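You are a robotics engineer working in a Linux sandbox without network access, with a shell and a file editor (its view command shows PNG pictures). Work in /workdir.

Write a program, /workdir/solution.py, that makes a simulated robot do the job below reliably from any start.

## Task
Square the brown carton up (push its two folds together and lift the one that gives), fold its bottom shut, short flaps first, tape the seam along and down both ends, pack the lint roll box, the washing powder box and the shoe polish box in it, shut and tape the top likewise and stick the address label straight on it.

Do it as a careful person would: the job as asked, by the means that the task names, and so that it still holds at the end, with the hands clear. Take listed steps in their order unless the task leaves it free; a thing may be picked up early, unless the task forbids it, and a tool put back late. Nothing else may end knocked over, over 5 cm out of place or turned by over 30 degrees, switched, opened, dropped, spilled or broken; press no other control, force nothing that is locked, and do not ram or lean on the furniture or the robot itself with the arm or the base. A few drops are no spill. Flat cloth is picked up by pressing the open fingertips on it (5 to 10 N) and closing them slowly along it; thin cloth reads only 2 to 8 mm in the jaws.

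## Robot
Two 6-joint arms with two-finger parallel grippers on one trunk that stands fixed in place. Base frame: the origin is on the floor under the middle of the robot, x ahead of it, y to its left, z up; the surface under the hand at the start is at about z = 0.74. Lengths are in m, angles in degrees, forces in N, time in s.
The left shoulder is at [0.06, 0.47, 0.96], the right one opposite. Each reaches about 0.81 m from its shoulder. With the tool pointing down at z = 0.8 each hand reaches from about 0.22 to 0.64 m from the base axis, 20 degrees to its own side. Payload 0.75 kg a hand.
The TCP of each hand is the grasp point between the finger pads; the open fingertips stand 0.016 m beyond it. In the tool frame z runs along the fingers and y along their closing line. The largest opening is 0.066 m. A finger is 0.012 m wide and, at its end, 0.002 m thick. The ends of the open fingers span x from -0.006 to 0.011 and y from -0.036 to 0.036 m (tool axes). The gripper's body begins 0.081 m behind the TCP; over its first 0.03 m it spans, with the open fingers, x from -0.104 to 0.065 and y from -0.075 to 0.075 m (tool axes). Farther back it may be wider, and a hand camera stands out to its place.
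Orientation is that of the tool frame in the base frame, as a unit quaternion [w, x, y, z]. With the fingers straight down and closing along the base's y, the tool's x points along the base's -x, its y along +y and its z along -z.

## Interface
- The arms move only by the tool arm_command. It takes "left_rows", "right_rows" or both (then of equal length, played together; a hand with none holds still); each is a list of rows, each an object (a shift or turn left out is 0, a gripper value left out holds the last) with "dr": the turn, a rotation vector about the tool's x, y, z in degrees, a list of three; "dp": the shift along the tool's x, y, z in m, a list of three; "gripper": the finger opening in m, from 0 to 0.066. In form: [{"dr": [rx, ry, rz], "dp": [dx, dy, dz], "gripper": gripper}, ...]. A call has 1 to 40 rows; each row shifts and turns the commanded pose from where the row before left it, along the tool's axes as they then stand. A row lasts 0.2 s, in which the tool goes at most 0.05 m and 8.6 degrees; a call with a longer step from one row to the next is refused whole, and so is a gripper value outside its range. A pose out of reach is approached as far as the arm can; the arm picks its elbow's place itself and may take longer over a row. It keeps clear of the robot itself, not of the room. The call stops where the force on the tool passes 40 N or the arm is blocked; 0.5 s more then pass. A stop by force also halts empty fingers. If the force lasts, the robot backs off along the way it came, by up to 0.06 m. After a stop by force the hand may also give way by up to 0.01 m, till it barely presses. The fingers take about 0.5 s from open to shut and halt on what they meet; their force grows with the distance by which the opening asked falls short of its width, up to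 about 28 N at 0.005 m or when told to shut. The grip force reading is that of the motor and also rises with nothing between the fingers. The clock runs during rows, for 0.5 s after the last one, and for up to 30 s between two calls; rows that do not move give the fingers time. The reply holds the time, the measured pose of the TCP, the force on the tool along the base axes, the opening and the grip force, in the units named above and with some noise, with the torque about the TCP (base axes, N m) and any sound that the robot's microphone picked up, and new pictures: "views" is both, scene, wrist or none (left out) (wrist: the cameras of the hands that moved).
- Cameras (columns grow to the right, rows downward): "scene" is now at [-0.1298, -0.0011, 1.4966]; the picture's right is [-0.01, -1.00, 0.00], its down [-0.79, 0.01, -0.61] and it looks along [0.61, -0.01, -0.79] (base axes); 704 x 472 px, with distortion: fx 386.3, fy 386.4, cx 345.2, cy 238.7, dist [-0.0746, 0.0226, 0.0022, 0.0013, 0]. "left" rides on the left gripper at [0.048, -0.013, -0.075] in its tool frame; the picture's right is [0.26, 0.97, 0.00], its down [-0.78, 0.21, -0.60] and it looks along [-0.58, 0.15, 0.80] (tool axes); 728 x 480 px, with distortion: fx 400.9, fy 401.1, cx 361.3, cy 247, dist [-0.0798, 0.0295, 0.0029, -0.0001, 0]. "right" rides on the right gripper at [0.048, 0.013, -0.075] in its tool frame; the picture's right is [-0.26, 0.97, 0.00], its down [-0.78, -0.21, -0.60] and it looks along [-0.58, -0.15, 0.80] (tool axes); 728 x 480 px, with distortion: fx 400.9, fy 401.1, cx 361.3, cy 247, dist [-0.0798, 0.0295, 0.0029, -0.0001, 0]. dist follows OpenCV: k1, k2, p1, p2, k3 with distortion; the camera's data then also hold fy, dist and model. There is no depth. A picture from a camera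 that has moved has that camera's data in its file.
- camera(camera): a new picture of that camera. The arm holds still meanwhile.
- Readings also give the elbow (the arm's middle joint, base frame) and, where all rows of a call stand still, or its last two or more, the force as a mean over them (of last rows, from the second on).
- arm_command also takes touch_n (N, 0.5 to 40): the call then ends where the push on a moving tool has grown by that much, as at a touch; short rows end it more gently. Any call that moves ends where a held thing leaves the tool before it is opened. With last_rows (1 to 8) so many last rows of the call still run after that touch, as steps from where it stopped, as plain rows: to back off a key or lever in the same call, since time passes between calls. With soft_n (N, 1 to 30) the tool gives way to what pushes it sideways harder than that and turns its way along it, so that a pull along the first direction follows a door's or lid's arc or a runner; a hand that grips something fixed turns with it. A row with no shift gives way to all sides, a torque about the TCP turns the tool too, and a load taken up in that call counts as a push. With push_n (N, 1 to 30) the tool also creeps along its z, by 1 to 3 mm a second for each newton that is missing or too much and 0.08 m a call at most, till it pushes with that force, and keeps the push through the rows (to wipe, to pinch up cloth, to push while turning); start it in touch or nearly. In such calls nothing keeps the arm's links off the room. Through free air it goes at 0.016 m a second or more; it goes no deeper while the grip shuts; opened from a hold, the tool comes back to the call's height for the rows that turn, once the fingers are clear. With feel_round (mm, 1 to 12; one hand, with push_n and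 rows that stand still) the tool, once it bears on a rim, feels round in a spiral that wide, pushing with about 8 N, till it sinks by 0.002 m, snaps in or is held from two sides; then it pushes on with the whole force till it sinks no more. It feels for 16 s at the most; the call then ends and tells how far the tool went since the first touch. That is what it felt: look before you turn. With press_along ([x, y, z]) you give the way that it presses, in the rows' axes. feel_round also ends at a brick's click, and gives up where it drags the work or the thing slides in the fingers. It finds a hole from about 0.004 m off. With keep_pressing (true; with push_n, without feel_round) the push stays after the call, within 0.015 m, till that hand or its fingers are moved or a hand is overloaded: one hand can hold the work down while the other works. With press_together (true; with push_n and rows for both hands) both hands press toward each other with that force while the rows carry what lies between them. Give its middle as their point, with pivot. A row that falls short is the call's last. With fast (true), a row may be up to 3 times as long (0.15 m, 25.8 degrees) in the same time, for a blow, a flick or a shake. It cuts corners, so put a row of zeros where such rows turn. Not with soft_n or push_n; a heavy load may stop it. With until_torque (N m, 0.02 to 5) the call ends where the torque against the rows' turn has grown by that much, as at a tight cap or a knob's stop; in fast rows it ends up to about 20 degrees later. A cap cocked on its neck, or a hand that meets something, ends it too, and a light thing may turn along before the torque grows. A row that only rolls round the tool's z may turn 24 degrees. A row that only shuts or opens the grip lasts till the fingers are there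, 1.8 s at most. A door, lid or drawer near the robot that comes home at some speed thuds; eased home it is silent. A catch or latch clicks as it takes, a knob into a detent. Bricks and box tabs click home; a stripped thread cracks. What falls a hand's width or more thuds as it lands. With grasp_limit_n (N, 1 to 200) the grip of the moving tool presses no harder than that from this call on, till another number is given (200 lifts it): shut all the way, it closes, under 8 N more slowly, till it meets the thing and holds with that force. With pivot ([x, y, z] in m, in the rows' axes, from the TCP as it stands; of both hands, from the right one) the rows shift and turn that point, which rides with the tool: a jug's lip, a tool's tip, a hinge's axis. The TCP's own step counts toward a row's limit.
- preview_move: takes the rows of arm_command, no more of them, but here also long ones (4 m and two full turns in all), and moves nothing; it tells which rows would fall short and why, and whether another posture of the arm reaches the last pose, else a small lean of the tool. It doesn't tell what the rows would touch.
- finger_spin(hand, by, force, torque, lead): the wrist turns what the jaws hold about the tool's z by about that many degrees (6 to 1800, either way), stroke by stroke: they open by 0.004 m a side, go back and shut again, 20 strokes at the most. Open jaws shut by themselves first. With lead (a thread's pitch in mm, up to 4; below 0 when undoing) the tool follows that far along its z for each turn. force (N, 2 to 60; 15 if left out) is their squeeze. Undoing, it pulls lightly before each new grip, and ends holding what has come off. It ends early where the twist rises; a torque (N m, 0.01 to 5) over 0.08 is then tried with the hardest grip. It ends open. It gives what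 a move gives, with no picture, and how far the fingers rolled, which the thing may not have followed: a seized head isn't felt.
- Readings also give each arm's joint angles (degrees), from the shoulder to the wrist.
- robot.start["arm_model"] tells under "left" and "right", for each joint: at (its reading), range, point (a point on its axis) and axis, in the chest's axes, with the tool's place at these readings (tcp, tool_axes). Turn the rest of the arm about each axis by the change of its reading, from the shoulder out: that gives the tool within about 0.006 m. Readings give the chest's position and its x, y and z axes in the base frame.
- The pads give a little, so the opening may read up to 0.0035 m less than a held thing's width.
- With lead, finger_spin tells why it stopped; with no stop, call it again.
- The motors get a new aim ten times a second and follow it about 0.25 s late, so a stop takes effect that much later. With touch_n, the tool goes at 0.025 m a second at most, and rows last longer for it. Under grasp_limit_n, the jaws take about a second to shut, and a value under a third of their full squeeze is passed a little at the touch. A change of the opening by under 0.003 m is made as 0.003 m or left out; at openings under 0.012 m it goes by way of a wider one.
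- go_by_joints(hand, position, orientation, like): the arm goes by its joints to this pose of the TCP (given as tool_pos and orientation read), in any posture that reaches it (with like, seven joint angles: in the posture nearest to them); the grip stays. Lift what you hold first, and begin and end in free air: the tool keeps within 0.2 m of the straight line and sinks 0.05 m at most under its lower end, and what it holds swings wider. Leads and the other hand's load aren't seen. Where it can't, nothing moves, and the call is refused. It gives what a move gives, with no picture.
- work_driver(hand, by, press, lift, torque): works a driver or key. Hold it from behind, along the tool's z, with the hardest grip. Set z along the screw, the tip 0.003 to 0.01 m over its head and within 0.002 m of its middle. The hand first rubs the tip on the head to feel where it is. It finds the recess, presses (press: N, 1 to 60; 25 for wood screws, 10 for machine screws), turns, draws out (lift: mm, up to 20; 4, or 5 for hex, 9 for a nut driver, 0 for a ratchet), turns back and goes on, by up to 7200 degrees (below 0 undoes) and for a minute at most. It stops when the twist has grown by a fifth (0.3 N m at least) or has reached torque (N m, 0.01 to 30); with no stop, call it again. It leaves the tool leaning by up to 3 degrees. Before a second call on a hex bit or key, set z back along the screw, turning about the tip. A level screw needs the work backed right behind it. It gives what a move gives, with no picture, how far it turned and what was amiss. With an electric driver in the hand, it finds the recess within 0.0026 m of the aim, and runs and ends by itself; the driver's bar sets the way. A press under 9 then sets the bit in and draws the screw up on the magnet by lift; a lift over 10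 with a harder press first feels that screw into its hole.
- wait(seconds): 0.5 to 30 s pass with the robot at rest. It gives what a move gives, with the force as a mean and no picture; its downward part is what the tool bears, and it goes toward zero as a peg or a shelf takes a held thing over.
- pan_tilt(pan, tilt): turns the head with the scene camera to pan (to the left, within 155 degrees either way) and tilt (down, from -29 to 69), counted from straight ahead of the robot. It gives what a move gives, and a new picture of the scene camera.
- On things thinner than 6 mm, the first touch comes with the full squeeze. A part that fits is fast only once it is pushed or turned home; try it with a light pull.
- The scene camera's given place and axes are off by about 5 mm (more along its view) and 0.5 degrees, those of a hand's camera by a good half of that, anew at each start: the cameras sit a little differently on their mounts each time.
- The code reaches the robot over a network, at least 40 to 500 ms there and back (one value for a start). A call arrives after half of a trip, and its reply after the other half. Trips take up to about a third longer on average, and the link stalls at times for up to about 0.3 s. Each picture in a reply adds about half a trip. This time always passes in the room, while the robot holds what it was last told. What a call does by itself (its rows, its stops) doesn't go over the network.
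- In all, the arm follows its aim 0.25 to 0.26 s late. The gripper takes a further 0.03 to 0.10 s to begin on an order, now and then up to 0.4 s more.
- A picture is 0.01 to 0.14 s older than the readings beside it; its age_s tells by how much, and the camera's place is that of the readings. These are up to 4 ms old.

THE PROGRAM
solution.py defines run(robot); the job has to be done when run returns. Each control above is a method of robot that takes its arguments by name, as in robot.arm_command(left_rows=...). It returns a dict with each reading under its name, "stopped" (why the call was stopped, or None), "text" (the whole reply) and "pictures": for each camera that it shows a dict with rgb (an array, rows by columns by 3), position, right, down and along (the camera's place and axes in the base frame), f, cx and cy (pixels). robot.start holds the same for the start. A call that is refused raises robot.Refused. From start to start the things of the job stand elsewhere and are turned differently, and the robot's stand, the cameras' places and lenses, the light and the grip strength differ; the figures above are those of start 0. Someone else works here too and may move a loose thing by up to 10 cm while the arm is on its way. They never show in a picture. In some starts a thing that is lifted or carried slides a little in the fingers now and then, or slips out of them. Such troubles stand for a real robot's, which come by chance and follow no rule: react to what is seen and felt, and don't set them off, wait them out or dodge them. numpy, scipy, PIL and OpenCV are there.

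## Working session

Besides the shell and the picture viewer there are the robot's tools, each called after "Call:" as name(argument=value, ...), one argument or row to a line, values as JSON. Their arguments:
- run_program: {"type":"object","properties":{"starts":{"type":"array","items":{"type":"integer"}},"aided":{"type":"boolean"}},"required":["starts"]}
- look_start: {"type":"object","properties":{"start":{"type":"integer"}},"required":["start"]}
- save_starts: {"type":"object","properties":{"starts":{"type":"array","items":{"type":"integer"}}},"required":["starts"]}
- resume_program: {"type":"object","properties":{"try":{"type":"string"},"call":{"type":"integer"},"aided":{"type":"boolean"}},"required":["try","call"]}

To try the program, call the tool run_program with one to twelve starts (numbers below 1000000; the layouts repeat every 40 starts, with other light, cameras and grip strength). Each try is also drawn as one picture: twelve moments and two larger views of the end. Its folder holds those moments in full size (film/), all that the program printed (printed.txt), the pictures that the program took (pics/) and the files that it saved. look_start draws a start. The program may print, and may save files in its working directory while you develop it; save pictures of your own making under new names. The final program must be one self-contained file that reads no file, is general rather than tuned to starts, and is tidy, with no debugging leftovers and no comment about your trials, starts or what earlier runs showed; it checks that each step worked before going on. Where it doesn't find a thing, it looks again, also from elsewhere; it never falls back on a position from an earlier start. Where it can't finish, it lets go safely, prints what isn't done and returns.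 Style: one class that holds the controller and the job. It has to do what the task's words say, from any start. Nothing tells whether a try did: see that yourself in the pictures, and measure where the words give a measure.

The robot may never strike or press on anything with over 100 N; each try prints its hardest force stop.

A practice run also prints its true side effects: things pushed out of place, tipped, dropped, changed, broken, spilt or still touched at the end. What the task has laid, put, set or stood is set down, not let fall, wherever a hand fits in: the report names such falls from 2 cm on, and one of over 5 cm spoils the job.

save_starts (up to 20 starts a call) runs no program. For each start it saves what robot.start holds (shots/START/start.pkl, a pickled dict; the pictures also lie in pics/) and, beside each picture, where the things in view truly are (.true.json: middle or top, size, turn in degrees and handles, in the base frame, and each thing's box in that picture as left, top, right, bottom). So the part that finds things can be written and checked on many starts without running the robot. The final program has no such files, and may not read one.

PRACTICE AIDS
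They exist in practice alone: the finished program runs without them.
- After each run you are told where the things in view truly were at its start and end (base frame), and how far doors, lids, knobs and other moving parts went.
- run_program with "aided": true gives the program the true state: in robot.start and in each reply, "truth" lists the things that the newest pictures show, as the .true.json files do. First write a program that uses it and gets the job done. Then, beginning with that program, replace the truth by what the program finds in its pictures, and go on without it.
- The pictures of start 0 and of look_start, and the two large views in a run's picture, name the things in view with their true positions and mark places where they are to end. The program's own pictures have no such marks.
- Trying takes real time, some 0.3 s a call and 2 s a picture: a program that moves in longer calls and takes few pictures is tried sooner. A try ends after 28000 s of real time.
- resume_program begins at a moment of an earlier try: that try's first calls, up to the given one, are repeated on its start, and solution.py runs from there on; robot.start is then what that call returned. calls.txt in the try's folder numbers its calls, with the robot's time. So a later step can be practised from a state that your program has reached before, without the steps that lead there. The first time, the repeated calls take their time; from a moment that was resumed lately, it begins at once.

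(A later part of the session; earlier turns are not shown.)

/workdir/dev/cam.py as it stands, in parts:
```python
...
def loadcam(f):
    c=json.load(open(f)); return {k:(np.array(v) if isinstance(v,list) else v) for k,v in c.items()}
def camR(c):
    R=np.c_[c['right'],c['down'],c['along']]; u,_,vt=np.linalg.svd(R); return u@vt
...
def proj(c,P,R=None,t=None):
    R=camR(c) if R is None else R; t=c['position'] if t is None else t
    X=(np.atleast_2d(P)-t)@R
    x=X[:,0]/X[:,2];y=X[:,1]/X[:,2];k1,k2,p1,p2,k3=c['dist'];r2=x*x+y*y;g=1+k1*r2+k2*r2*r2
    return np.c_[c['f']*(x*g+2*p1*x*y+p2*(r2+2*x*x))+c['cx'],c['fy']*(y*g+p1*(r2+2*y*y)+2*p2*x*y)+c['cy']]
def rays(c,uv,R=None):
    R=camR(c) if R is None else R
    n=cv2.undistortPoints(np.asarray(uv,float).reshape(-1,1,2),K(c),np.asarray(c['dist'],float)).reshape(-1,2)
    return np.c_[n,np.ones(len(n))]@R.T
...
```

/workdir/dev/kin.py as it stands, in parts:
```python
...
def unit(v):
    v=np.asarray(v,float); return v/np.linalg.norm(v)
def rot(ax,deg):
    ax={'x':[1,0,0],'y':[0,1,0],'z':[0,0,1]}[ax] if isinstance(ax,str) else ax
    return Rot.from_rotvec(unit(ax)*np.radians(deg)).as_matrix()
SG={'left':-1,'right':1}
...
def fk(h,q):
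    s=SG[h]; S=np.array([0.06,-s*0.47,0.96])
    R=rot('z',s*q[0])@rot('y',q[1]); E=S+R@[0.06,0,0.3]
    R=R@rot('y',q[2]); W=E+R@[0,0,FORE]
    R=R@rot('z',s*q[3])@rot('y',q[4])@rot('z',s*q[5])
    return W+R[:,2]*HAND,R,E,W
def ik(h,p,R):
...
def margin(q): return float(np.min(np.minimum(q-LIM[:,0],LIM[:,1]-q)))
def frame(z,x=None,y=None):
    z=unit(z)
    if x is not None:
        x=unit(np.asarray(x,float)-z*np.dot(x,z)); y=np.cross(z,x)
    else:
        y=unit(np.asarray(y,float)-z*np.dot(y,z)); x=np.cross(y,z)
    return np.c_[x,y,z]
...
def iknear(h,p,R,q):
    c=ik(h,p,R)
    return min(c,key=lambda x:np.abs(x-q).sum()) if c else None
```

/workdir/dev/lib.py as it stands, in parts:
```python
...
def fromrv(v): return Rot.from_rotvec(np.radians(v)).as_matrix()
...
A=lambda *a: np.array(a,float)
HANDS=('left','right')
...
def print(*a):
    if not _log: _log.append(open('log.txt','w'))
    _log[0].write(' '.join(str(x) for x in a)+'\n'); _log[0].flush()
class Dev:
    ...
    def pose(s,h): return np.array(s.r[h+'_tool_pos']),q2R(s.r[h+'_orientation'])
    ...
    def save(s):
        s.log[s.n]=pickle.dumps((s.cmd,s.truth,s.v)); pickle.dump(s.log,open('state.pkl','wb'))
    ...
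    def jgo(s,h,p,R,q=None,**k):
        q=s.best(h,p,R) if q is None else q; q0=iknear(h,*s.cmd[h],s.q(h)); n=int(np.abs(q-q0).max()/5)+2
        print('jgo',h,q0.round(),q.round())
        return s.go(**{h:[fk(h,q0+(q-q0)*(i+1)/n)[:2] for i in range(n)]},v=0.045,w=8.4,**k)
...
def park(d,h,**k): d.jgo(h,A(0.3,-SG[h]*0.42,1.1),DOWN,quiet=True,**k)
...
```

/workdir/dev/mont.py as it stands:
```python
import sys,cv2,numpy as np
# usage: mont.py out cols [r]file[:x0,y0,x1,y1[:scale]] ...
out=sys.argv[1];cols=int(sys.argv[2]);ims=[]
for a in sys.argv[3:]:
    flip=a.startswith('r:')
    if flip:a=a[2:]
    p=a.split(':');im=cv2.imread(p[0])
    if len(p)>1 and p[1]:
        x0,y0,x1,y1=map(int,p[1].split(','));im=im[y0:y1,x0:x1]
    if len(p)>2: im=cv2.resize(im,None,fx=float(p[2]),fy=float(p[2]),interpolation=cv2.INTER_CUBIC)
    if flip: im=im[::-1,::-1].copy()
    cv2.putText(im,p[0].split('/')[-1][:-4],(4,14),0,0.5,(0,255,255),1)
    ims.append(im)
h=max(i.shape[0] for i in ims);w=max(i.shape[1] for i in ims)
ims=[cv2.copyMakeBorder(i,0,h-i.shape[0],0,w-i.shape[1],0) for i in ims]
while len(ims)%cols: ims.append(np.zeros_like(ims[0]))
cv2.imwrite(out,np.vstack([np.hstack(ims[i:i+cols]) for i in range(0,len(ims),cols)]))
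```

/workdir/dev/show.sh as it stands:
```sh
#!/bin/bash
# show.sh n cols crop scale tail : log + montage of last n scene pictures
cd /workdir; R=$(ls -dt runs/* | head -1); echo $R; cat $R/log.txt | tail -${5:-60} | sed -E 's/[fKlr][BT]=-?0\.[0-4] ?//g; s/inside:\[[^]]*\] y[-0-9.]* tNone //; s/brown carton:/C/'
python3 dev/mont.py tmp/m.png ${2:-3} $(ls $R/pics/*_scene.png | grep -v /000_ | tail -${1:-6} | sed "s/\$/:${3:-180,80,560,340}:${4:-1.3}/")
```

```bash
cd /workdir; dev/show.sh 8 4 240,130,460,310 1.6 60 | cut -c1-260
```

```text
runs/070_start0
   gun swing -6.2 lean 6.1 roller [ 0.2984 -0.1514  0.9434] in tool [-0.0423 -0.0038  0.2536]
#199 C [0.207, 0.017, 0.862] -87.0 sw -6 play 6 roller [ 0.294 -0.055  0.957] nose [-0.01  0.37 -0.93] F [0.4, -0.1, -1.5] [0, 4, 1] [] [90.3, 90.3]
#200 C [0.207, 0.017, 0.862] -87.0 sw -6 play 0 roller [ 0.292 -0.031  0.929] nose [-0.03  0.45 -0.89] F [5.1, 4.0, 1.7] [-2, 0, 7] [] [90.3, 90.3]
#201 C [0.207, 0.017, 0.862] -87.0 sw -6 play 0 roller [ 0.288 -0.026  0.928] nose [-0.02  0.45 -0.89] F [-3.1, -3.6, -6.9] [2, 4, 7] [] [90.3, 90.3]
#202 C [0.207, 0.017, 0.862] -87.0 sw -6 play 1 roller [ 0.289 -0.025  0.963] nose [-0.02  0.45 -0.89] F [-3.8, -3.2, -8.4] [2, 3, 6] ['heard: snap'] [90.3, 90.3]
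#203 C [0.207, 0.017, 0.862] -87.0 sw -6 play 1 roller [0.288 0.028 0.962] nose [-0.02  0.5  -0.87] F [-3.1, -4.0, -7.5] [1, 5, 8] [] [90.3, 90.3]
#204 C [0.207, 0.017, 0.862] -87.0 sw -5 play 0 roller [0.291 0.036 0.929] nose [-0.02  0.51 -0.86] F [4.4, 3.8, 1.5] [-1, 0, 8] [] [90.3, 90.3]
#205 C [0.207, 0.017, 0.862] -87.0 sw -6 play 0 roller [0.282 0.042 0.93 ] nose [-0.03  0.51 -0.86] F [-4.0, -4.1, -6.6] [4, 4, 7] [] [90.3, 90.3]
#206 C [0.207, 0.017, 0.862] -87.0 sw -6 play 1 roller [0.286 0.034 0.974] nose [-0.02  0.51 -0.86] F [-4.6, -3.3, -8.5] [2, 1, 7] [] [90.3, 90.3]
```

View /workdir/tmp/m.png

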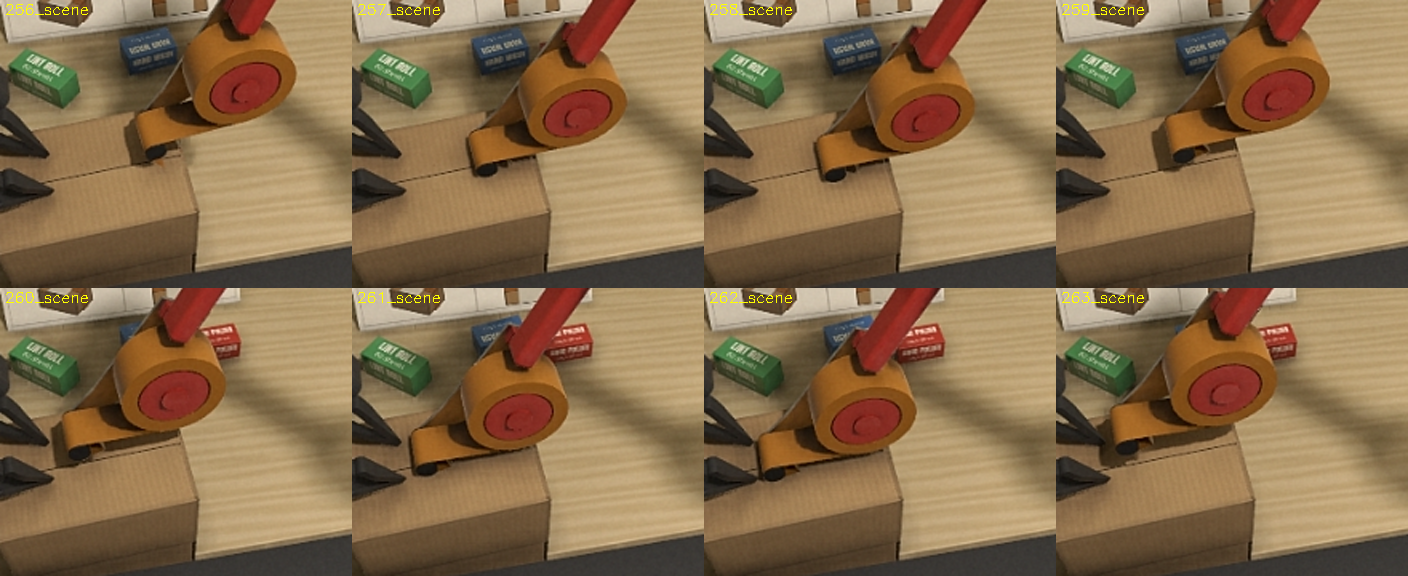

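```bash
cd /workdir; ls runs/070_start0 runs/070_start0/film | head -40; python3 -c "
from PIL import Image
im=Image.open('runs/070_start0/film.png'); print(im.size)
w,h=im.size; im.crop((0,int(h*0.55),w,h)).save('tmp/a.png')"
```

```text
runs/070_start0:
calls.txt
film
film.png
log.txt
pics
printed.txt
rec.pkl
solution.py
state.pkl

runs/070_start0/film:
00_315s.png
01_333s.png
02_346s.png
03_349s.png
04_351s.png
05_352s.png
06_354s.png
07_356s.png
08_358s.png
09_359s.png
10_361s.png
11_361s.png
(1280, 1000)
```

View /workdir/tmp/a.png

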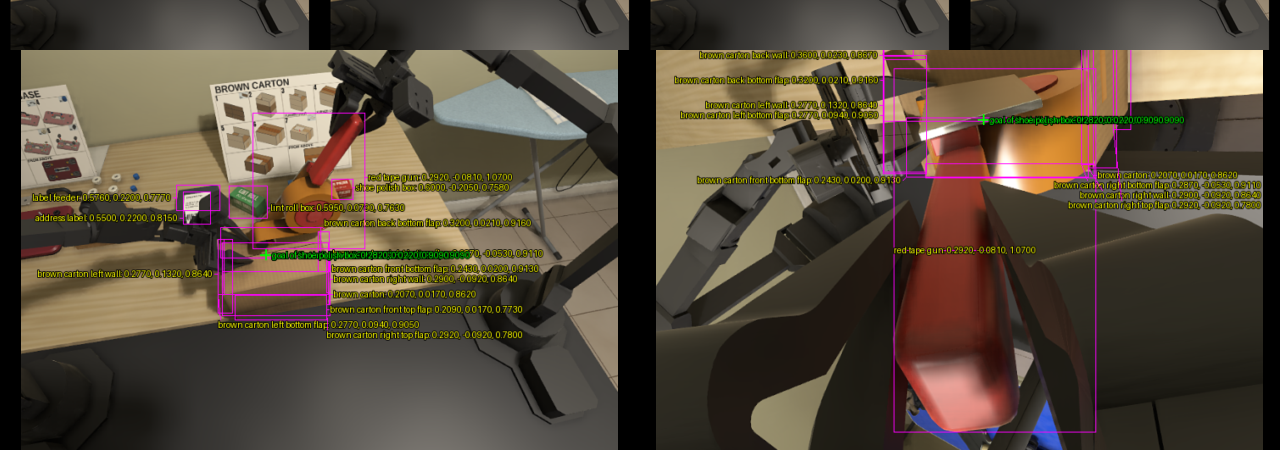

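```bash
cd /workdir; cat dev/cam.py; cat dev/lay.py; cat shots/3/pics/000_right.json; python3 -c "
import json
for t in json.load(open('shots/3/pics/000_scene.true.json')): print(t)" | cut -c1-420; ls dev
```

```text
import numpy as np, cv2, json
def loadcam(f):
    c=json.load(open(f)); return {k:(np.array(v) if isinstance(v,list) else v) for k,v in c.items()}
def camR(c):
    R=np.c_[c['right'],c['down'],c['along']]; u,_,vt=np.linalg.svd(R); return u@vt
def K(c): return np.array([[c['f'],0,c['cx']],[0,c['fy'],c['cy']],[0,0,1.]])
def proj(c,P,R=None,t=None):
    R=camR(c) if R is None else R; t=c['position'] if t is None else t
    X=(np.atleast_2d(P)-t)@R
    x=X[:,0]/X[:,2];y=X[:,1]/X[:,2];k1,k2,p1,p2,k3=c['dist'];r2=x*x+y*y;g=1+k1*r2+k2*r2*r2
    return np.c_[c['f']*(x*g+2*p1*x*y+p2*(r2+2*x*x))+c['cx'],c['fy']*(y*g+p1*(r2+2*y*y)+2*p2*x*y)+c['cy']]
def rays(c,uv,R=None):
    R=camR(c) if R is None else R
    n=cv2.undistortPoints(np.asarray(uv,float).reshape(-1,1,2),K(c),np.asarray(c['dist'],float)).reshape(-1,2)
    return np.c_[n,np.ones(len(n))]@R.T
def onplane(c,uv,z,R=None,t=None):
    d=rays(c,uv,R); t=c['position'] if t is None else t
    return t+d*((z-t[2])/d[:,2])[:,None]
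import json,numpy as np,cv2,glob
def things(n):
    o={}
    for c in ('left','right','scene'):
        t=json.load(open(f'/workdir/shots/{n}/pics/000_{c}.true.json'))
        for x in (t if isinstance(t,list) else t['things']): o[x['name']]=x
    return o
def R2(a): a=np.radians(a); return np.array([[np.cos(a),-np.sin(a)],[np.sin(a),np.cos(a)]])
def rect(c,s,yaw): return np.array(c[:2])+np.array([[1,1],[1,-1],[-1,-1],[-1,1]])*np.array(s[:2])/2@R2(yaw).T
if __name__=='__main__':
    S=190; im=np.full((5*150,8*230,3),255,np.uint8)
    for n in range(40):
        o=things(n); ox,oy=(n%8)*230+115,(n//8)*150+148
        px=lambda P:np.round(np.c_[ox-P[:,1]*S,oy-P[:,0]*S]).astype(np.int32)
        cv2.polylines(im,[px(np.array([[0,-.6],[0,.6],[.77,.6],[.77,-.6]]))],True,(200,200,200))
        for x in (.2,.4,.6): cv2.polylines(im,[px(np.array([[x,-.6],[x,.6]]))],False,(225,225,225))
        cv2.polylines(im,[px(np.array([[0,0],[.77,0]]))],False,(225,225,225))
        c=o['brown carton inside']; C=np.array(c['top'][:2])+R2(c['yaw'])@[0.075,0.045]
        cv2.polylines(im,[px(rect(C,[.37,.25],c['yaw']))],True,(0,100,160),1)
        for k,col in (('lint roll box',(0,160,0)),('washing powder box',(255,0,0)),('shoe polish box',(0,0,255)),('label feeder',(0,0,0)),('address label',(120,120,120)),('red tape gun',(0,140,255))):
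            if k in o: cv2.polylines(im,[px(rect(o[k]['centre'],o[k]['size'],o[k]['yaw']))],True,col,1)
        cv2.putText(im,str(n),(ox-110,oy-5),0,.45,(0,0,0))
    cv2.imwrite('/workdir/tmp/lay.png',im)
{"position": [0.3284, -0.1657, 1.0576], "right": [0.2538, 0.9671, -0.0149], "down": [0.7841, -0.1966, 0.5888], "along": [0.5665, -0.1611, -0.8082], "f": 400.9, "cx": 361.3, "cy": 247.0, "fy": 401.1, "dist": [-0.0798, 0.0295, 0.0029, -0.0001, 0], "model": "radial", "age_s": 0.016}time_s
things
__pycache__
base0.py
cam.py
hgrid.py
kin.py
lay.py
lib.py
mont.py
show.sh
show2.sh
topview.py
```

```bash
cd /workdir; python3 -c "
import json
for t in json.load(open('shots/3/pics/000_scene.true.json'))['things']: print(t)" | cut -c1-330 | awk 'NR<=4 || /box.,|feeder|label|gun/' | head -14
python3 - <<'E'
import cv2,numpy as np
ims=[cv2.resize(cv2.imread(f'/workdir/shots/{n}/pics/000_scene.png'),(352,236),interpolation=cv2.INTER_AREA) for n in range(0,40,2)]
cv2.imwrite('/workdir/tmp/m.png',np.vstack([np.hstack(ims[i:i+5]) for i in range(0,20,5)]))
E
```

```text
{'name': 'lint roll box', 'centre': [0.509, 0.027, 0.763], 'size': [0.047, 0.105, 0.047], 'yaw': 143.0, 'tilt': 0, 'foot_top_z': [0.74, 0.787], 'box': [282, 233, 326, 270]}
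{'name': 'brown carton inside', 'top': [0.264, -0.055, 0.818], 'size': [0.208, 0.138], 'yaw': -75.0}
{'name': 'washing powder box', 'centre': [0.566, -0.114, 0.76], 'size': [0.052, 0.085, 0.04], 'yaw': -126.0, 'tilt': 0, 'foot_top_z': [0.74, 0.78], 'box': [339, 214, 370, 250]}
{'name': 'shoe polish box', 'centre': [0.567, -0.242, 0.758], 'size': [0.045, 0.08, 0.036], 'yaw': 14.0, 'tilt': 0, 'foot_top_z': [0.74, 0.776], 'box': [383, 215, 416, 241]}
{'name': 'address label', 'centre': [0.412, 0.196, 0.815], 'size': [0.076, 0.114, 0.0], 'yaw': -81.0, 'tilt': 0, 'foot_top_z': [0.814, 0.816], 'box': [215, 254, 251, 299]}
{'name': 'label feeder', 'centre': [0.438, 0.2, 0.777], 'size': [0.12, 0.118, 0.075], 'yaw': -81.0, 'tilt': 0, 'foot_top_z': [0.74, 0.815], 'box': [207, 245, 264, 306]}
{'name': 'red tape gun', 'centre': [0.4, -0.445, 0.769], 'size': [0.307, 0.125, 0.058], 'yaw': 20.0, 'tilt': 0, 'foot_top_z': [0.74, 0.798], 'handles': [[0.317, -0.493, 0.769]], 'box': [457, 214, 545, 313]}
```

View /workdir/tmp/m.png

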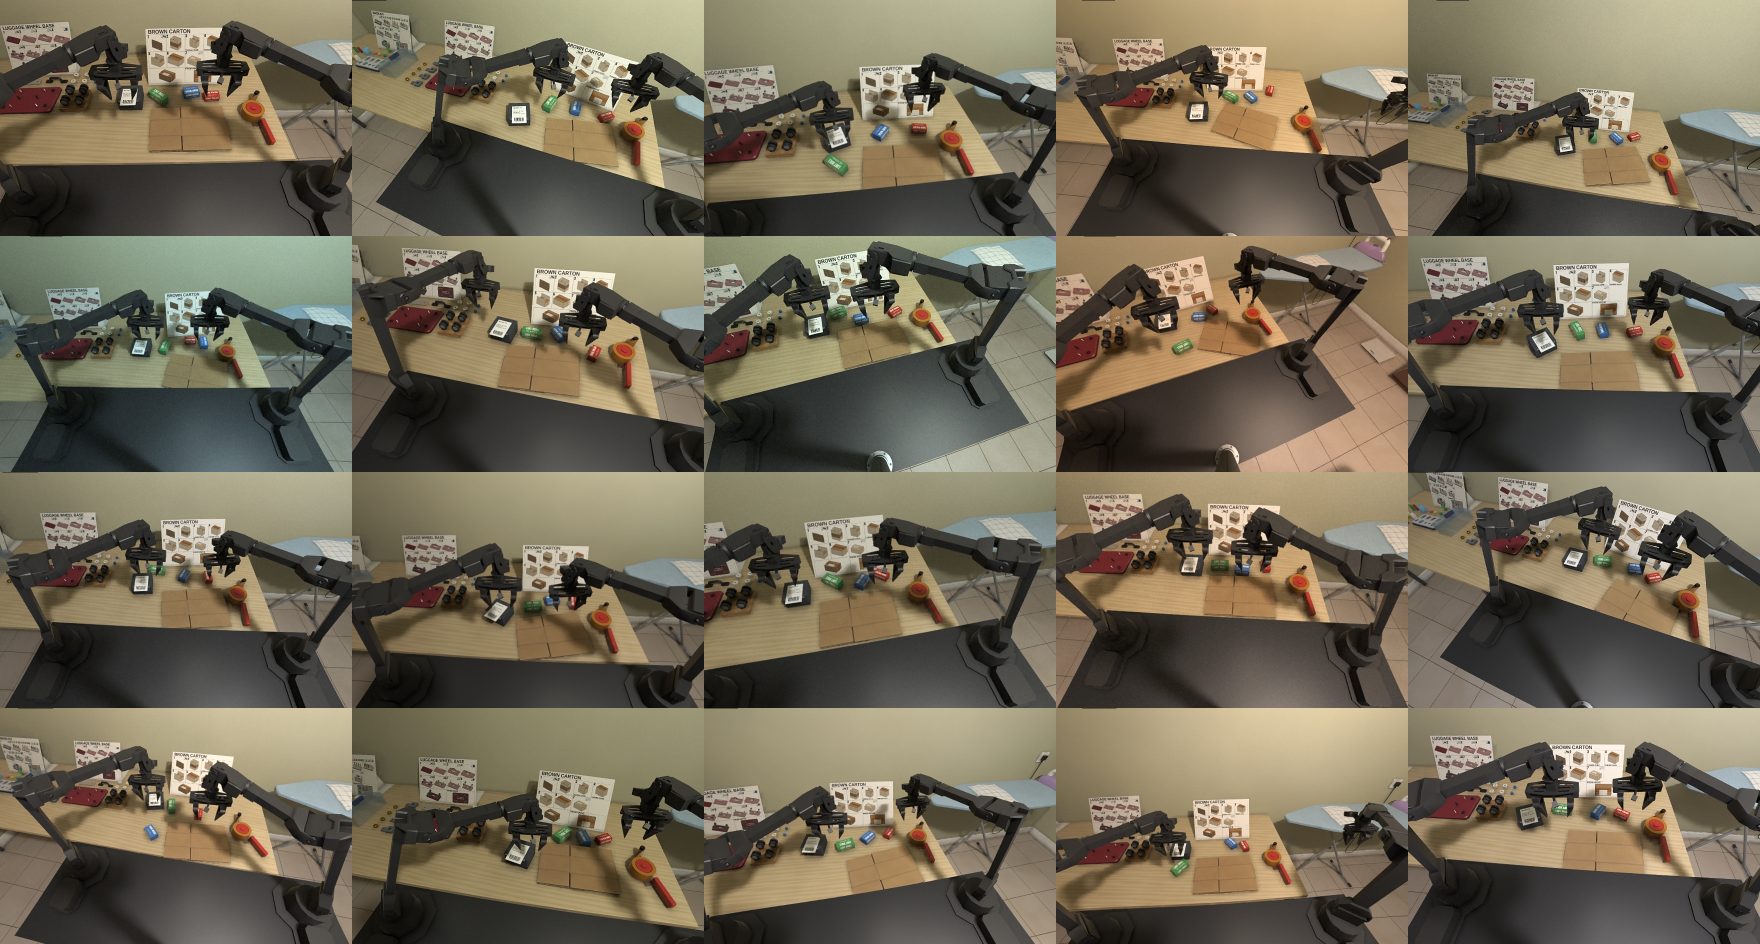

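```bash
cd /workdir; cat > solution.py <<'E'
import sys; sys.path.insert(0,'/workdir/dev')
from lib import *
def run(robot):
    d=Dev(robot); rng=np.random.default_rng(1); out=[]
    for h in HANDS: park(d,h)
    for h in HANDS:
        s=SG[h]; C=np.c_[A(-0.26*s,0.97,0),A(-0.78,-0.21*s,-0.6),A(-0.58,-0.15*s,0.8)]; C=frame(C[:,2],x=C[:,0])
        n=0
        while n<26:
            p=A(rng.uniform(.2,.55),-s*rng.uniform(-.05,.4),rng.uniform(.9,1.15)); t=A(rng.uniform(.5,.56),rng.uniform(-.1,.08),.76)
            R=frame(t-p-A(0,0,.05),x=-Y)@rot('z',rng.uniform(-180,180))@C.T
            c=[q for q in ik(h,p,R) if margin(q)>8]
            if not c or np.linalg.norm(t-p)<.28: continue
            q=c[rng.integers(len(c))]; q0=d.q(h)
            if np.abs(q-q0).max()>200: continue
            path=[fk(h,q0+(q-q0)*k) for k in np.linspace(0,1,15)]
            if min(min(x[0][2],(x[0]+x[1]@A(-.11,0,-.1))[2],x[3][2]-.04) for x in path)<.885 or max(x[0][0] for x in path)>.6: continue
            try: d.jgo(h,p,R,q=q,quiet=True,hold=2)
            except SystemExit: continue
            r=robot.camera(camera=h); pic=r['pictures'][h]
            out.append((h,d.q(h),d.pose(h),iknear(h,p,R,q),{k:v for k,v in pic.items() if k!='rgb'},r['truth'])); n+=1
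            pickle.dump(out,open('cal.pkl','wb'))
        park(d,h)
    for pan,tilt in ((0,52),(0,62),(15,55),(-15,55),(0,45)):
        r=robot.pan_tilt(pan=pan,tilt=tilt); out.append(('scene',(pan,tilt),None,None,{k:v for k,v in r['pictures']['scene'].items() if k!='rgb'},r['truth']))
    pickle.dump(out,open('cal.pkl','wb'))
E
```

```text
(no output)
```

Call:
run_program(
  starts=[0,8,18],
  aided=true,
)

```text
start 0: the program ran to its end; ended at 422 s after 128 calls; force stops 0; side effects: none; picture: runs/071_start0/film.png
truly, at the start (base frame, m): brown carton middle [0.405, 0.005, 0.742], turned -90.0 degrees; lint roll box middle [0.595, 0.079, 0.763], turned 138.0 degrees; brown carton inside top [0.36, 0.005, 0.818], turned -90.0 degrees; washing powder box middle [0.629, -0.098, 0.76], turned 10.0 degrees; shoe polish box middle [0.6, -0.205, 0.758], turned -177.0 degrees; address label middle [0.55, 0.22, 0.815], turned -90.0 degrees; brown carton back bottom flap middle [0.316, -0.145, 0.751], turned to 0.0 degrees (shut 90.0, open 0.0); brown carton back wall middle [0.405, -0.145, 0.751], turned to 178.0 degrees (shut 90.0, open 0.0); brown carton left bottom flap middle [0.32, 0.04, 0.748], turned to 0.0 degrees (shut 90.0, open 0.0); brown carton front bottom flap middle [0.316, 0.005, 0.742], turned to 0.0 degrees (shut 90.0, open 0.0); brown carton back top flap middle [0.494, -0.145, 0.751], turned to 0.0 degrees (shut 90.0, open 0.0); brown carton left wall middle [0.405, 0.04, 0.748], turned to 2.0 degrees (shut 90.0, open 0.0); brown carton left top flap middle [0.49, 0.04, 0.748], turned to 0.0 degrees (shut 90.0, open 0.0); brown carton front top flap middle [0.494, 0.005, 0.742], turned to 0.0 degrees (shut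 90.0, open 0.0); label feeder middle [0.576, 0.22, 0.777], turned -90.0 degrees; red tape gun middle [0.444, -0.403, 0.769], turned 5.0 degrees
truly, at the end (base frame, m): brown carton middle [0.405, 0.005, 0.742], turned -90.0 degrees; lint roll box middle [0.595, 0.079, 0.763], turned 138.0 degrees; brown carton inside top [0.36, 0.005, 0.818], turned -90.0 degrees; washing powder box middle [0.629, -0.098, 0.76], turned 10.0 degrees; shoe polish box middle [0.6, -0.205, 0.758], turned -177.0 degrees; address label middle [0.55, 0.22, 0.815], turned -90.0 degrees; red tape gun middle [0.444, -0.403, 0.769], turned 5.0 degrees; twin castor middle [0.555, 0.482, 0.784], turned -90.0 degrees; twin castor middle [0.555, 0.558, 0.784], turned -90.0 degrees; brown carton right bottom flap middle [0.32, -0.18, 0.744], turned to -0.0 degrees (shut 90.0, open 0.0); brown carton right wall middle [0.405, -0.18, 0.744], turned to 2.0 degrees (shut 90.0, open 0.0); brown carton back bottom flap middle [0.316, -0.145, 0.751], turned to 0.0 degrees (shut 90.0, open 0.0)
truly, parts that move: brown carton back bottom flap turns from 90 (shut) to 0 (open) degrees: 0 at the start, 0 to 0 on the way, 0 at the end; brown carton back wall turns from 90 (shut) to 0 (open) degrees: 178 at the start, 178 to 178 on the way, 178 at the end; brown carton left bottom flap turns from 90 (shut) to 0 (open) degrees: 0 at the start, 0 to 0 on the way, 0 at the end; brown carton front bottom flap turns from 90 (shut) to 0 (open) degrees: 0 at the start, 0 to 0 on the way, 0 at the end; brown carton back top flap turns from 90 (shut) to 0 (open) degrees: 0 at the start, 0 to 0 on the way, 0 at the end; brown carton left wall turns from 90 (shut) to 0 (open) degrees: 2 at the start, 2 to 2 on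 the way, 2 at the end; brown carton left top flap turns from 90 (shut) to 0 (open) degrees: 0 at the start, 0 to 0 on the way, 0 at the end; brown carton front top flap turns from 90 (shut) to 0 (open) degrees: 0 at the start, 0 to 0 on the way, 0 at the end

start 8: the program ran to its end; ended at 447 s after 131 calls; force stops 0; side effects: none; picture: runs/071_start8/film.png
truly, at the start (base frame, m): brown carton middle [0.401, -0.033, 0.742], turned -78.0 degrees; lint roll box middle [0.622, 0.041, 0.763], turned -81.0 degrees; brown carton inside top [0.357, -0.042, 0.818], turned -78.0 degrees; washing powder box middle [0.623, -0.125, 0.76], turned 132.0 degrees; shoe polish box middle [0.661, -0.253, 0.758], turned 29.0 degrees; address label middle [0.47, 0.205, 0.815], turned -69.0 degrees; brown carton left wall middle [0.394, 0.002, 0.748], turned to 2.0 degrees (shut 90.0, open 0.0); brown carton left bottom flap middle [0.311, -0.016, 0.748], turned to 0.0 degrees (shut 90.0, open 0.0); brown carton front bottom flap middle [0.314, -0.051, 0.742], turned to 0.0 degrees (shut 90.0, open 0.0); brown carton left top flap middle [0.477, 0.02, 0.748], turned to 0.0 degrees (shut 90.0, open 0.0); label feeder middle [0.494, 0.215, 0.777], turned -69.0 degrees; brown carton front top flap middle [0.488, -0.014, 0.742], turned to 0.0 degrees (shut 90.0, open 0.0); brown carton back wall middle [0.433, -0.179, 0.751], turned to 178.0 degrees (shut 90.0, open 0.0); brown carton back bottom flap middle [0.346, -0.198, 0.751], turned to 0.0 degrees (shut 90.0, open 0.0); brown carton back top flap middle [0.52, -0.16, 0.751], turned to 0.0 degrees (shut 90.0, open 0.0); red tape gun middle [0.421, -0.394, 0.769], turned 2.0 degrees
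truly, at the end (base frame, m): brown carton middle [0.401, -0.033, 0.742], turned -78.0 degrees; lint roll box middle [0.622, 0.041, 0.763], turned -81.0 degrees; brown carton inside top [0.357, -0.042, 0.818], turned -78.0 degrees; washing powder box middle [0.623, -0.125, 0.76], turned 132.0 degrees; shoe polish box middle [0.661, -0.253, 0.758], turned 29.0 degrees; address label middle [0.47, 0.205, 0.815], turned -69.0 degrees; red tape gun middle [0.421, -0.394, 0.769], turned 2.0 degrees; brown carton right bottom flap middle [0.357, -0.231, 0.744], turned to -0.0 degrees (shut 90.0, open 0.0); twin castor middle [0.555, 0.482, 0.784], turned -90.0 degrees; brown carton back bottom flap middle [0.346, -0.198, 0.751], turned to 0.0 degrees (shut 90.0, open 0.0); twin castor middle [0.555, 0.558, 0.784], turned -90.0 degrees; label feeder middle [0.494, 0.215, 0.777], turned -69.0 degrees; brown carton back wall middle [0.433, -0.179, 0.751], turned to 178.0 degrees (shut 90.0, open 0.0)
truly, parts that move: brown carton left wall turns from 90 (shut) to 0 (open) degrees: 2 at the start, 2 to 2 on the way, 2 at the end; brown carton left bottom flap turns from 90 (shut) to 0 (open) degrees: 0 at the start, 0 to 0 on the way, 0 at the end; brown carton front bottom flap turns from 90 (shut) to 0 (open) degrees: 0 at the start, 0 to 0 on the way, 0 at the end; brown carton left top flap turns from 90 (shut) to 0 (open) degrees: 0 at the start, 0 to 0 on the way, 0 at the end; brown carton front top flap turns from 90 (shut) to 0 (open) degrees: 0 at the start, 0 to 0 on the way, 0 at the end; brown carton back wall turns from 90 (shut) to 0 (open) degrees: 178 at the start, 178 to 178 on the way, 178 at the end; brown carton back bottom flap turns from 90 (shut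) to 0 (open) degrees: 0 at the start, 0 to 0 on the way, 0 at the end; brown carton back top flap turns from 90 (shut) to 0 (open) degrees: 0 at the start, 0 to 0 on the way, 0 at the end

start 18: the program ran to its end; ended at 424 s after 127 calls; force stops 0; side effects: none; picture: runs/071_start18/film.png
truly, at the start (base frame, m): brown carton middle [0.304, 0.003, 0.742], turned -87.0 degrees; lint roll box middle [0.568, 0.041, 0.763], turned 115.0 degrees; brown carton inside top [0.259, 0.001, 0.818], turned -87.0 degrees; washing powder box middle [0.579, -0.101, 0.76], turned -80.0 degrees; shoe polish box middle [0.575, -0.28, 0.758], turned -164.0 degrees; address label middle [0.441, 0.205, 0.815], turned -56.0 degrees; brown carton back top flap middle [0.4, -0.142, 0.751], turned to 0.0 degrees (shut 90.0, open 0.0); brown carton back wall middle [0.311, -0.146, 0.751], turned to 178.0 degrees (shut 90.0, open 0.0); red tape gun middle [0.433, -0.427, 0.769], turned 4.0 degrees; label feeder middle [0.463, 0.22, 0.777], turned -56.0 degrees; brown carton left wall middle [0.302, 0.038, 0.748], turned to 2.0 degrees (shut 90.0, open 0.0); brown carton left top flap middle [0.387, 0.042, 0.748], turned to 0.0 degrees (shut 90.0, open 0.0); brown carton left bottom flap middle [0.217, 0.034, 0.748], turned to 0.0 degrees (shut 90.0, open 0.0); brown carton back bottom flap middle [0.222, -0.151, 0.751], turned to 0.0 degrees (shut 90.0, open 0.0); brown carton front top flap middle [0.393, 0.008, 0.742], turned to 0.0 degrees (shut 90.0, open 0.0); brown carton front bottom flap middle [0.215, -0.001, 0.742], turned to 0.0 degrees (shut 90.0, open 0.0)
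truly, at the end (base frame, m): brown carton middle [0.304, 0.003, 0.742], turned -87.0 degrees; lint roll box middle [0.568, 0.041, 0.763], turned 115.0 degrees; brown carton inside top [0.259, 0.001, 0.818], turned -87.0 degrees; washing powder box middle [0.579, -0.101, 0.76], turned -80.0 degrees; shoe polish box middle [0.575, -0.28, 0.758], turned -164.0 degrees; address label middle [0.441, 0.205, 0.815], turned -56.0 degrees; red tape gun middle [0.433, -0.427, 0.769], turned 4.0 degrees; twin castor middle [0.505, 0.483, 0.784], turned -90.0 degrees; twin castor middle [0.505, 0.559, 0.784], turned -90.0 degrees; label feeder middle [0.463, 0.22, 0.777], turned -56.0 degrees; twin castor middle [0.585, 0.483, 0.784], turned -90.0 degrees; brown carton right wall middle [0.313, -0.182, 0.744], turned to 2.0 degrees (shut 90.0, open 0.0); castor block middle [0.545, 0.53, 0.753], turned -90.0 degrees; brown carton right top flap middle [0.398, -0.177, 0.744], turned to -0.0 degrees (shut 90.0, open 0.0); twin castor middle [0.585, 0.559, 0.784], turned -90.0 degrees; brown carton back wall middle [0.311, -0.146, 0.751], turned to 178.0 degrees (shut 90.0, open 0.0)
truly, parts that move: brown carton back top flap turns from 90 (shut) to 0 (open) degrees: 0 at the start, 0 to 0 on the way, 0 at the end; brown carton back wall turns from 90 (shut) to 0 (open) degrees: 178 at the start, 178 to 178 on the way, 178 at the end; brown carton left wall turns from 90 (shut) to 0 (open) degrees: 2 at the start, 2 to 2 on the way, 2 at the end; brown carton left top flap turns from 90 (shut) to 0 (open) degrees: 0 at the start, 0 to 0 on the way, 0 at the end; brown carton left bottom flap turns from 90 (shut) to 0 (open) degrees: 0 at the start, 0 to 0 on the way, 0 at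 the end; brown carton back bottom flap turns from 90 (shut) to 0 (open) degrees: 0 at the start, 0 to 0 on the way, 0 at the end; brown carton front top flap turns from 90 (shut) to 0 (open) degrees: 0 at the start, 0 to 0 on the way, 0 at the end; brown carton front bottom flap turns from 90 (shut) to 0 (open) degrees: 0 at the start, 0 to 0 on the way, 0 at the end
```

```bash
cd /workdir; cat > dev/err.py <<'E'
import sys; sys.path.insert(0,'/workdir/dev')
from lib import *
from builtins import print
from scipy.optimize import least_squares
COR=np.array([[i,j,k] for i in(-.5,.5) for j in (-.5,.5) for k in (-.5,.5)])
def obs(T):
    o=[]
    for t in T:
        if t['name'] in ('lint roll box','washing powder box','shoe polish box','label feeder','address label','red tape gun','twin castor','castor block') and 'box' in t and 'size' in t and not t.get('tilt'):
            o.append((np.array(t['centre'])+(COR*t['size'])@rot('z',t['yaw']).T,np.array(t['box'],float),t['name']))
    return o
def res(c,o,R,t,W,H):
    r=[]
    for P,b,n in o:
        if b[0]<=0 or b[1]<=0 or b[2]>=W-1 or b[3]>=H-1: continue
        u=proj(c,P,R,t); r+=list(np.r_[u.min(0),u.max(0)]-b)
    return np.array(r)
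def pnp(c,T,W=728,H=480):
    c={k:np.array(v) if isinstance(v,list) else v for k,v in c.items()}; o=obs(T); R=camR(c); t=c['position']
    if len(res(c,o,R,t,W,H))<12: return
    s=least_squares(lambda x:np.r_[res(c,o,fromrv(x[:3])@R,t+x[3:]/1000,W,H),x[3:]/60],np.zeros(6),loss='soft_l1')
    return s.x,np.median(np.abs(s.fun[:-3])),len(s.fun)//4,R,t
if __name__=='__main__':
    for h,q,P,qc,c,T in pickle.load(open(sys.argv[1]+'/cal.pkl','rb')):
        r=pnp(c,T,*((704,472) if h=='scene' else (728,480)))
        if r is None: continue
        if h=='scene': print(h,q,r[0].round(2),(r[3].T@r[0][:3]).round(2),round(r[1],2),r[2]); continue
        dR=fromrv(r[0][:3]); tcp=r[4]+r[0][3:]/1000+dR@(P[0]-r[4])
        print(h[0],q.round().astype(int),'rot',r[0][:3].round(1),'tcp',((tcp-P[0])*1000).round(),round(r[1],1),r[2])
E
python3 dev/err.py runs/071_start8 | awk 'NR%2==0 || /scene/'
```

```text
(no output)
```

```bash
cd /workdir; python3 - <<'E'
import pickle
o=pickle.load(open('runs/071_start8/cal.pkl','rb')); print(len(o)); 
for t in o[3][5][:30]:
    if 'carton' not in t['name']: print(t)
print(o[3][4].keys())
E
ls runs/071_start8/pics | head -12
```

```text
57
{'name': 'lint roll box', 'centre': [0.622, 0.041, 0.763], 'size': [0.047, 0.105, 0.047], 'yaw': -81.0, 'tilt': 0, 'foot_top_z': [0.74, 0.787]}
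{'name': 'washing powder box', 'centre': [0.623, -0.125, 0.76], 'size': [0.052, 0.085, 0.04], 'yaw': 132.0, 'tilt': 0, 'foot_top_z': [0.74, 0.78]}
{'name': 'shoe polish box', 'centre': [0.661, -0.253, 0.758], 'size': [0.045, 0.08, 0.036], 'yaw': 29.0, 'tilt': 0, 'foot_top_z': [0.74, 0.776]}
{'name': 'address label', 'centre': [0.47, 0.205, 0.815], 'size': [0.076, 0.114, 0.0], 'yaw': -69.0, 'tilt': 0, 'foot_top_z': [0.814, 0.816]}
{'name': 'label feeder', 'centre': [0.494, 0.215, 0.777], 'size': [0.12, 0.118, 0.075], 'yaw': -69.0, 'tilt': 0, 'foot_top_z': [0.74, 0.815]}
{'name': 'red tape gun', 'centre': [0.421, -0.394, 0.769], 'size': [0.307, 0.125, 0.058], 'yaw': 2.0, 'tilt': 0, 'foot_top_z': [0.74, 0.798], 'handles': [[0.328, -0.414, 0.769]]}
{'name': 'twin castor', 'centre': [0.555, 0.482, 0.784], 'size': [0.046, 0.033, 0.076], 'yaw': -90.0, 'tilt': 4, 'foot_top_z': [0.744, 0.823]}
{'name': 'twin castor', 'centre': [0.635, 0.482, 0.784], 'size': [0.046, 0.033, 0.076], 'yaw': -90.0, 'tilt': 4, 'foot_top_z': [0.744, 0.823]}
dict_keys(['position', 'right', 'down', 'along', 'f', 'cx', 'cy', 'fy', 'dist', 'model', 'age_s'])
000_left.json
000_left.png
000_right.json
000_right.png
000_scene.json
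000_scene.png
006_left.json
006_left.png
009_left.json
009_left.png
013_left.json
013_left.png
```

```bash
cd /workdir; cat > dev/ba.py <<'E'
import sys,glob,json; sys.path.insert(0,'/workdir/dev')
from err import *
from scipy.sparse import lil_matrix
run=sys.argv[1]; n0=int(run.split('start')[1])%40
cal=pickle.load(open(run+'/cal.pkl','rb'))
fs=[f for f in sorted(glob.glob(run+'/pics/*.png')) if '/000_' not in f]; assert len(fs)==len(cal)
cams=[loadcam(f[:-4]+'.json') for f in fs]
sift=cv2.SIFT_create(1500,contrastThreshold=0.02); F=[]
for f,c,e in zip(fs,cams,cal):
    g=cv2.imread(f,0); k=2 if e[0]=='scene' else 1
    g=cv2.resize(g,None,fx=k,fy=k,interpolation=cv2.INTER_CUBIC)
    m=cv2.erode((cv2.blur(g,(15,15))>55).astype(np.uint8),np.ones((9,9),np.uint8))
    kp,de=sift.detectAndCompute(g,m); uv=(np.array([p.pt for p in kp])+.5)/k-.5
    F.append((uv,de,rays(c,uv,np.eye(3))))
N=len(fs); bf=cv2.BFMatcher(); par={}
def find(a):
    while par.setdefault(a,a)!=a: par[a]=par[par[a]]; a=par[a]
    return a
for i in range(N):
    for j in range(i):
        if cal[i][0]==cal[j][0]=='scene':continue
        M=np.array([(a.queryIdx,a.trainIdx) for a,b in bf.knnMatch(F[i][1],F[j][1],2) if a.distance<.72*b.distance]).reshape(-1,2)
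        if len(M)<12: continue
        a=F[i][2][M[:,0]]@camR(cams[i]).T; b=F[j][2][M[:,1]]@camR(cams[j]).T
        pa=cams[i]['position']+a*((.76-cams[i]['position'][2])/a[:,2])[:,None]; pb=cams[j]['position']+b*((.76-cams[j]['position'][2])/b[:,2])[:,None]
        M=M[np.linalg.norm(pa-pb,axis=1)<.25]
        if len(M)<12: continue
        E,inl=cv2.findEssentialMat(F[i][2][M[:,0],:2],F[j][2][M[:,1],:2],np.eye(3),cv2.RANSAC,.999,1.2/400)
        if inl is None or inl.sum()<10: continue
        for x,y in M[inl.ravel()>0]: par[find((i,x))]=find((j,y))
T={}
for a in list(par): T.setdefault(find(a),[]).append(a)
T=[t for t in T.values() if len(t)>=3 and len({i for i,_ in t})==len(t)]
R0=np.array([camR(c) for c in cams]); t0=np.array([c['position'] for c in cams])
def tri(t,R,tt):
    Am=np.zeros((3,3));b=np.zeros(3)
    for i,k in t:
        d=unit(R[i]@F[i][2][k]); P=np.eye(3)-np.outer(d,d); Am+=P; b+=P@tt[i]
    return np.linalg.solve(Am+1e-9*np.eye(3),b)
P=np.array([tri(t,R0,t0) for t in T]); ok=(P[:,2]>.68)&(P[:,2]<1.05)&(P[:,0]>.2)&(P[:,0]<1); T=[t for t,o in zip(T,ok) if o]; P=P[ok]
ci=np.array([i for t in T for i,_ in t]); pi=np.array([n for n,t in enumerate(T) for _ in t]); xy=np.array([F[i][2][k][:2] for t in T for i,k in t])
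print(len(T),'tracks',np.bincount(ci,minlength=N))
R=R0.copy(); tt=t0.copy()
import scipy.sparse as sp, scipy.sparse.linalg as sl
def skew(v): 
    S=np.zeros(v.shape[:-1]+(3,3)); S[...,0,1]=-v[...,2];S[...,0,2]=v[...,1];S[...,1,0]=v[...,2];S[...,1,2]=-v[...,0];S[...,2,0]=-v[...,1];S[...,2,1]=v[...,0]; return S
for it in range(40):
    v=P[pi]-tt[ci]; Xc=np.einsum('nji,nj->ni',R[ci],v); r=(Xc[:,:2]/Xc[:,2:]-xy)*400; e=np.linalg.norm(r,axis=1)
    sc=max(1.0,20*.8**it); w=1/np.sqrt(1+(e/sc)**2)
    D=np.zeros((len(r),2,3)); D[:,0,0]=D[:,1,1]=1; D[:,:,2]=-Xc[:,:2]/Xc[:,2:]; D=D*(400*w/Xc[:,2])[:,None,None]@R[ci].transpose(0,2,1)
    J=np.concatenate([D@skew(v),-D,D],2); cols=np.c_[ci[:,None]*6+np.arange(6),6*N+pi[:,None]*3+np.arange(3)]
    J=sp.csr_matrix((J.ravel(),(np.repeat(np.arange(2*len(r)),9),np.repeat(cols,2,0).ravel())),shape=(2*len(r),6*N+3*len(P)))
    pw=np.r_[np.tile([1/.07]*3+[1/.015]*3,N)**2,np.full(3*len(P),10.)]
    dv=np.r_[np.c_[Rot.from_matrix(R@R0.transpose(0,2,1)).as_rotvec(),tt-t0].ravel(),np.zeros(3*len(P))]
    x=-sl.spsolve((J.T@J+sp.diags(pw)).tocsc(),J.T@(r*w[:,None]).ravel()+pw*dv)
    c=x[:6*N].reshape(N,6); R=Rot.from_rotvec(c[:,:3]).as_matrix()@R; tt=tt+c[:,3:]; P=P+x[6*N:].reshape(-1,3)
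print('median px',np.median(e),'z hist',np.histogram(P[:,2],np.arange(.72,.83,.005))[0])
pickle.dump((R,tt,R0,t0,P,np.bincount(ci[e<2],minlength=N)),open(run+'/ba.pkl','wb'))
cnt=np.bincount(ci[e<2],minlength=N)
if len(sys.argv)>2:
  for i,(h,q,Pz,qc,c,_) in enumerate(cal):
    dR=R[i]@R0[i].T
    if h=='scene': print(h,q,rv(dR).round(2),((tt[i]-t0[i])*1000).round(),cnt[i]); continue
    tcp=tt[i]+dR@(Pz[0]-t0[i])
    if i%2: print(h[0],q.round().astype(int),'rot',rv(dR).round(1),'tool',(Pz[1].T@rv(dR)).round(1),'tcp',((tcp-Pz[0])*1000).round(),cnt[i])
E
time python3 dev/ba.py runs/071_start8 v; python3 dev/ba.py runs/071_start0;  python3 dev/ba.py runs/071_start18
```

```text
1705 tracks [178 238 343 156 166 168 163  81 333 187 225 301 212 285 272 162  80 203 193 148 160 267 237 176 259 161 139 112 191 136 217 184 137 112 207 213 113  86 189 238 152 229 182  84 211  68 181 172 155
 207 108 135 111 110 100  94 101]
median px 0.3076092977224509 z hist [  3   4  10  37 116  76  79  36  52  42  49  95  91 106  26  21  14  14  38 267  23]
l [ 18 -16 131  37  61 -24] rot [-1.8 -2.1  1.6] tool [ 0.6 -3.1 -0.2] tcp [ 5. -1.  3.] 225
l [12 30 78 72 84 32] rot [-1.8 -1.5  2.3] tool [ 3.1 -0.7  1. ] tcp [5. 1. 6.] 140
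l [ -4   1 144  73  80 -47] rot [ 0.4 -1.8  2.6] tool [-0.1 -3.1  0.8] tcp [ 7.  3. -2.] 155
l [ 44   9 149 153  57 -50] rot [1.3 0.2 2.1] tool [-0.  -2.4 -0.1] tcp [ 3.  4. -4.] 69
l [ 69   0  97 132 -46  25] rot [0.5 1.2 1.4] tool [ 0.  -1.7 -0.9] tcp [-4.  8. -4.] 180
l [ 10  13  79  29 104 -27] rot [-2.5 -2.3  0.8] tool [ 0.4 -3.2  1.2] tcp [ 2. -2.  1.] 280
l [  5 -31 156 114  48  39] rot [-0.5 -0.3  2.7] tool [ 2.7  0.1 -0.4] tcp [ 4. 10.  2.] 276
l [  74    5  130 -116   39  -88] rot [ 0.1  2.  -0.1] tool [-1.5 -0.9 -1. ] tcp [-6. -1. -5.] 147
l [ 81  44  60 -68 100 -75] rot [-0.8  1.8 -1.3] tool [-1.4 -1.9  0.4] tcp [-2. -4. -6.] 191
l [  23   14   86 -144  -86  176] rot [-1.7  1.5 -1.2] tool [2.1 1.4 0.7] tcp [-11.   1.   5.] 138
l [   0  -49  168  -62  -39 -102] rot [-2.4 -2.1 -0.4] tool [-1.9  2.5 -0.7] tcp [-3.  1. 11.] 250
l [  50   -2  110  -49   20 -118] rot [-2.6 -0.  -1. ] tool [-2.1  1.2 -1.4] tcp [-4. -4.  6.] 156
l [65 32 51  0 91 51] rot [-2.9  0.5 -0.5] tool [ 3.  -0.2  0.4] tcp [-6. -7.  1.] 145
r [-13  36  72  78 108  48] rot [ 0.1  1.2 -0.3] tool [-0.3  0.2  1.2] tcp [-3. -5.  1.] 92
r [ 28  -4 133  74  46 -10] rot [ 0.4  1.3 -1.6] tool [-0.4 -0.4  2. ] tcp [ 2. -5. -2.] 126
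r [ 56 -27 124 -13  68 -18] rot [ 0.4  0.3 -2.1] tool [-0.   0.3  2.2] tcp [ 3. -2.  1.] 171
r [ 63   6  78 -36 102 -53] rot [ 0.7 -0.2 -1.9] tool [-0.6  0.1  2. ] tcp [ 2. -0.  1.] 102
r [ 27 -20 118  52  66  20] rot [ 0.1  1.4 -1.3] tool [-0.2 -0.1  1.9] tcp [ 1. -5. -1.] 200
r [ 68  -1 116  -9  36  76] rot [-0.   0.7 -2.1] tool [ 0.6 -0.2  2.1] tcp [  5. -10.  -2.] 76
r [  26  -13  122 -145  -14   -9] rot [ 1.5  0.5 -1.6] tool [-0.3  0.7  2.1] tcp [-1. -0.  3.] 228
r [ 63 -21 120 117 -40  81] rot [ 1.6  1.  -0.7] tool [ 0.1 -0.2  2. ] tcp [-2.  1. -1.] 209
r [ 75  29  72 -39 107 -11] rot [ 0.5 -0.8 -1.8] tool [-0.4  0.6  1.9] tcp [ 5. -2.  1.] 77
r [ 66  34  65 158 -58 -51] rot [ 1.   0.6 -1.9] tool [0.1 0.  2.2] tcp [ 3. -6.  1.] 56
r [ 83   2  91 135 -96 149] rot [ 1.4 -0.2 -1.2] tool [-0.1 -0.2  1.9] tcp [3. 4. 0.] 153
r [ 12 -11 114  66  37 122] rot [ 1.3  1.3 -0.7] tool [0.2 0.1 2. ] tcp [-4. -0.  2.] 191
r [ 72 -15 104 -24  91 -10] rot [ 0.4 -0.  -2.1] tool [-0.2  0.5  2. ] tcp [ 3. -2.  1.] 123
scene (0, 52) [-0.04 -0.19 -0.4 ] [ 7. -1. -4.] 104
scene (0, 62) [-0.03 -0.2  -0.42] [ 6. -1. -6.] 100
scene (15, 55) [-0.05 -0.1  -0.4 ] [ 9.  2. -5.] 96
scene (-15, 55) [-0.   -0.28 -0.36] [ 5. -4. -6.] 90
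scene (0, 45) [ 0.01 -0.18 -0.35] [ 9. -2. -3.] 94
1580 tracks [128 205 269 106 202 185 151 144 111 309 223 210 235 158 270 208 208 121 224 202 158 167 168 188 265 230  44  99 110  31 178 174 166 131 135 129 128  84 175  47  80 176 169 147 152  75  93 209 163
  69 131  82 142 169 187 152 132]
median px 0.3310823746523214 z hist [  0   1   2  12  41  88  94  71  53  48  52  56 107  92 115  31  17  11  19 142 100]
1380 tracks [ 90 147 176  85  98 137 118  76  62 203  84 122 144 110 182 169  82  57  89 116 125  76 146 141  77 172  92 107 166  80 212 187 237 190 137 189 233 133 225 100 132 171 260 186 205  95 188 228 212
  87 238  70 118 147 123 136 119]
median px 0.31588319643297597 z hist [  1   3   1   5  31  68  62  52  41  33  37  48 101  67  95  21  12   5   7  35 179]
real	1m17.907s
user	1m18.017s
sys	0m3.411s
```

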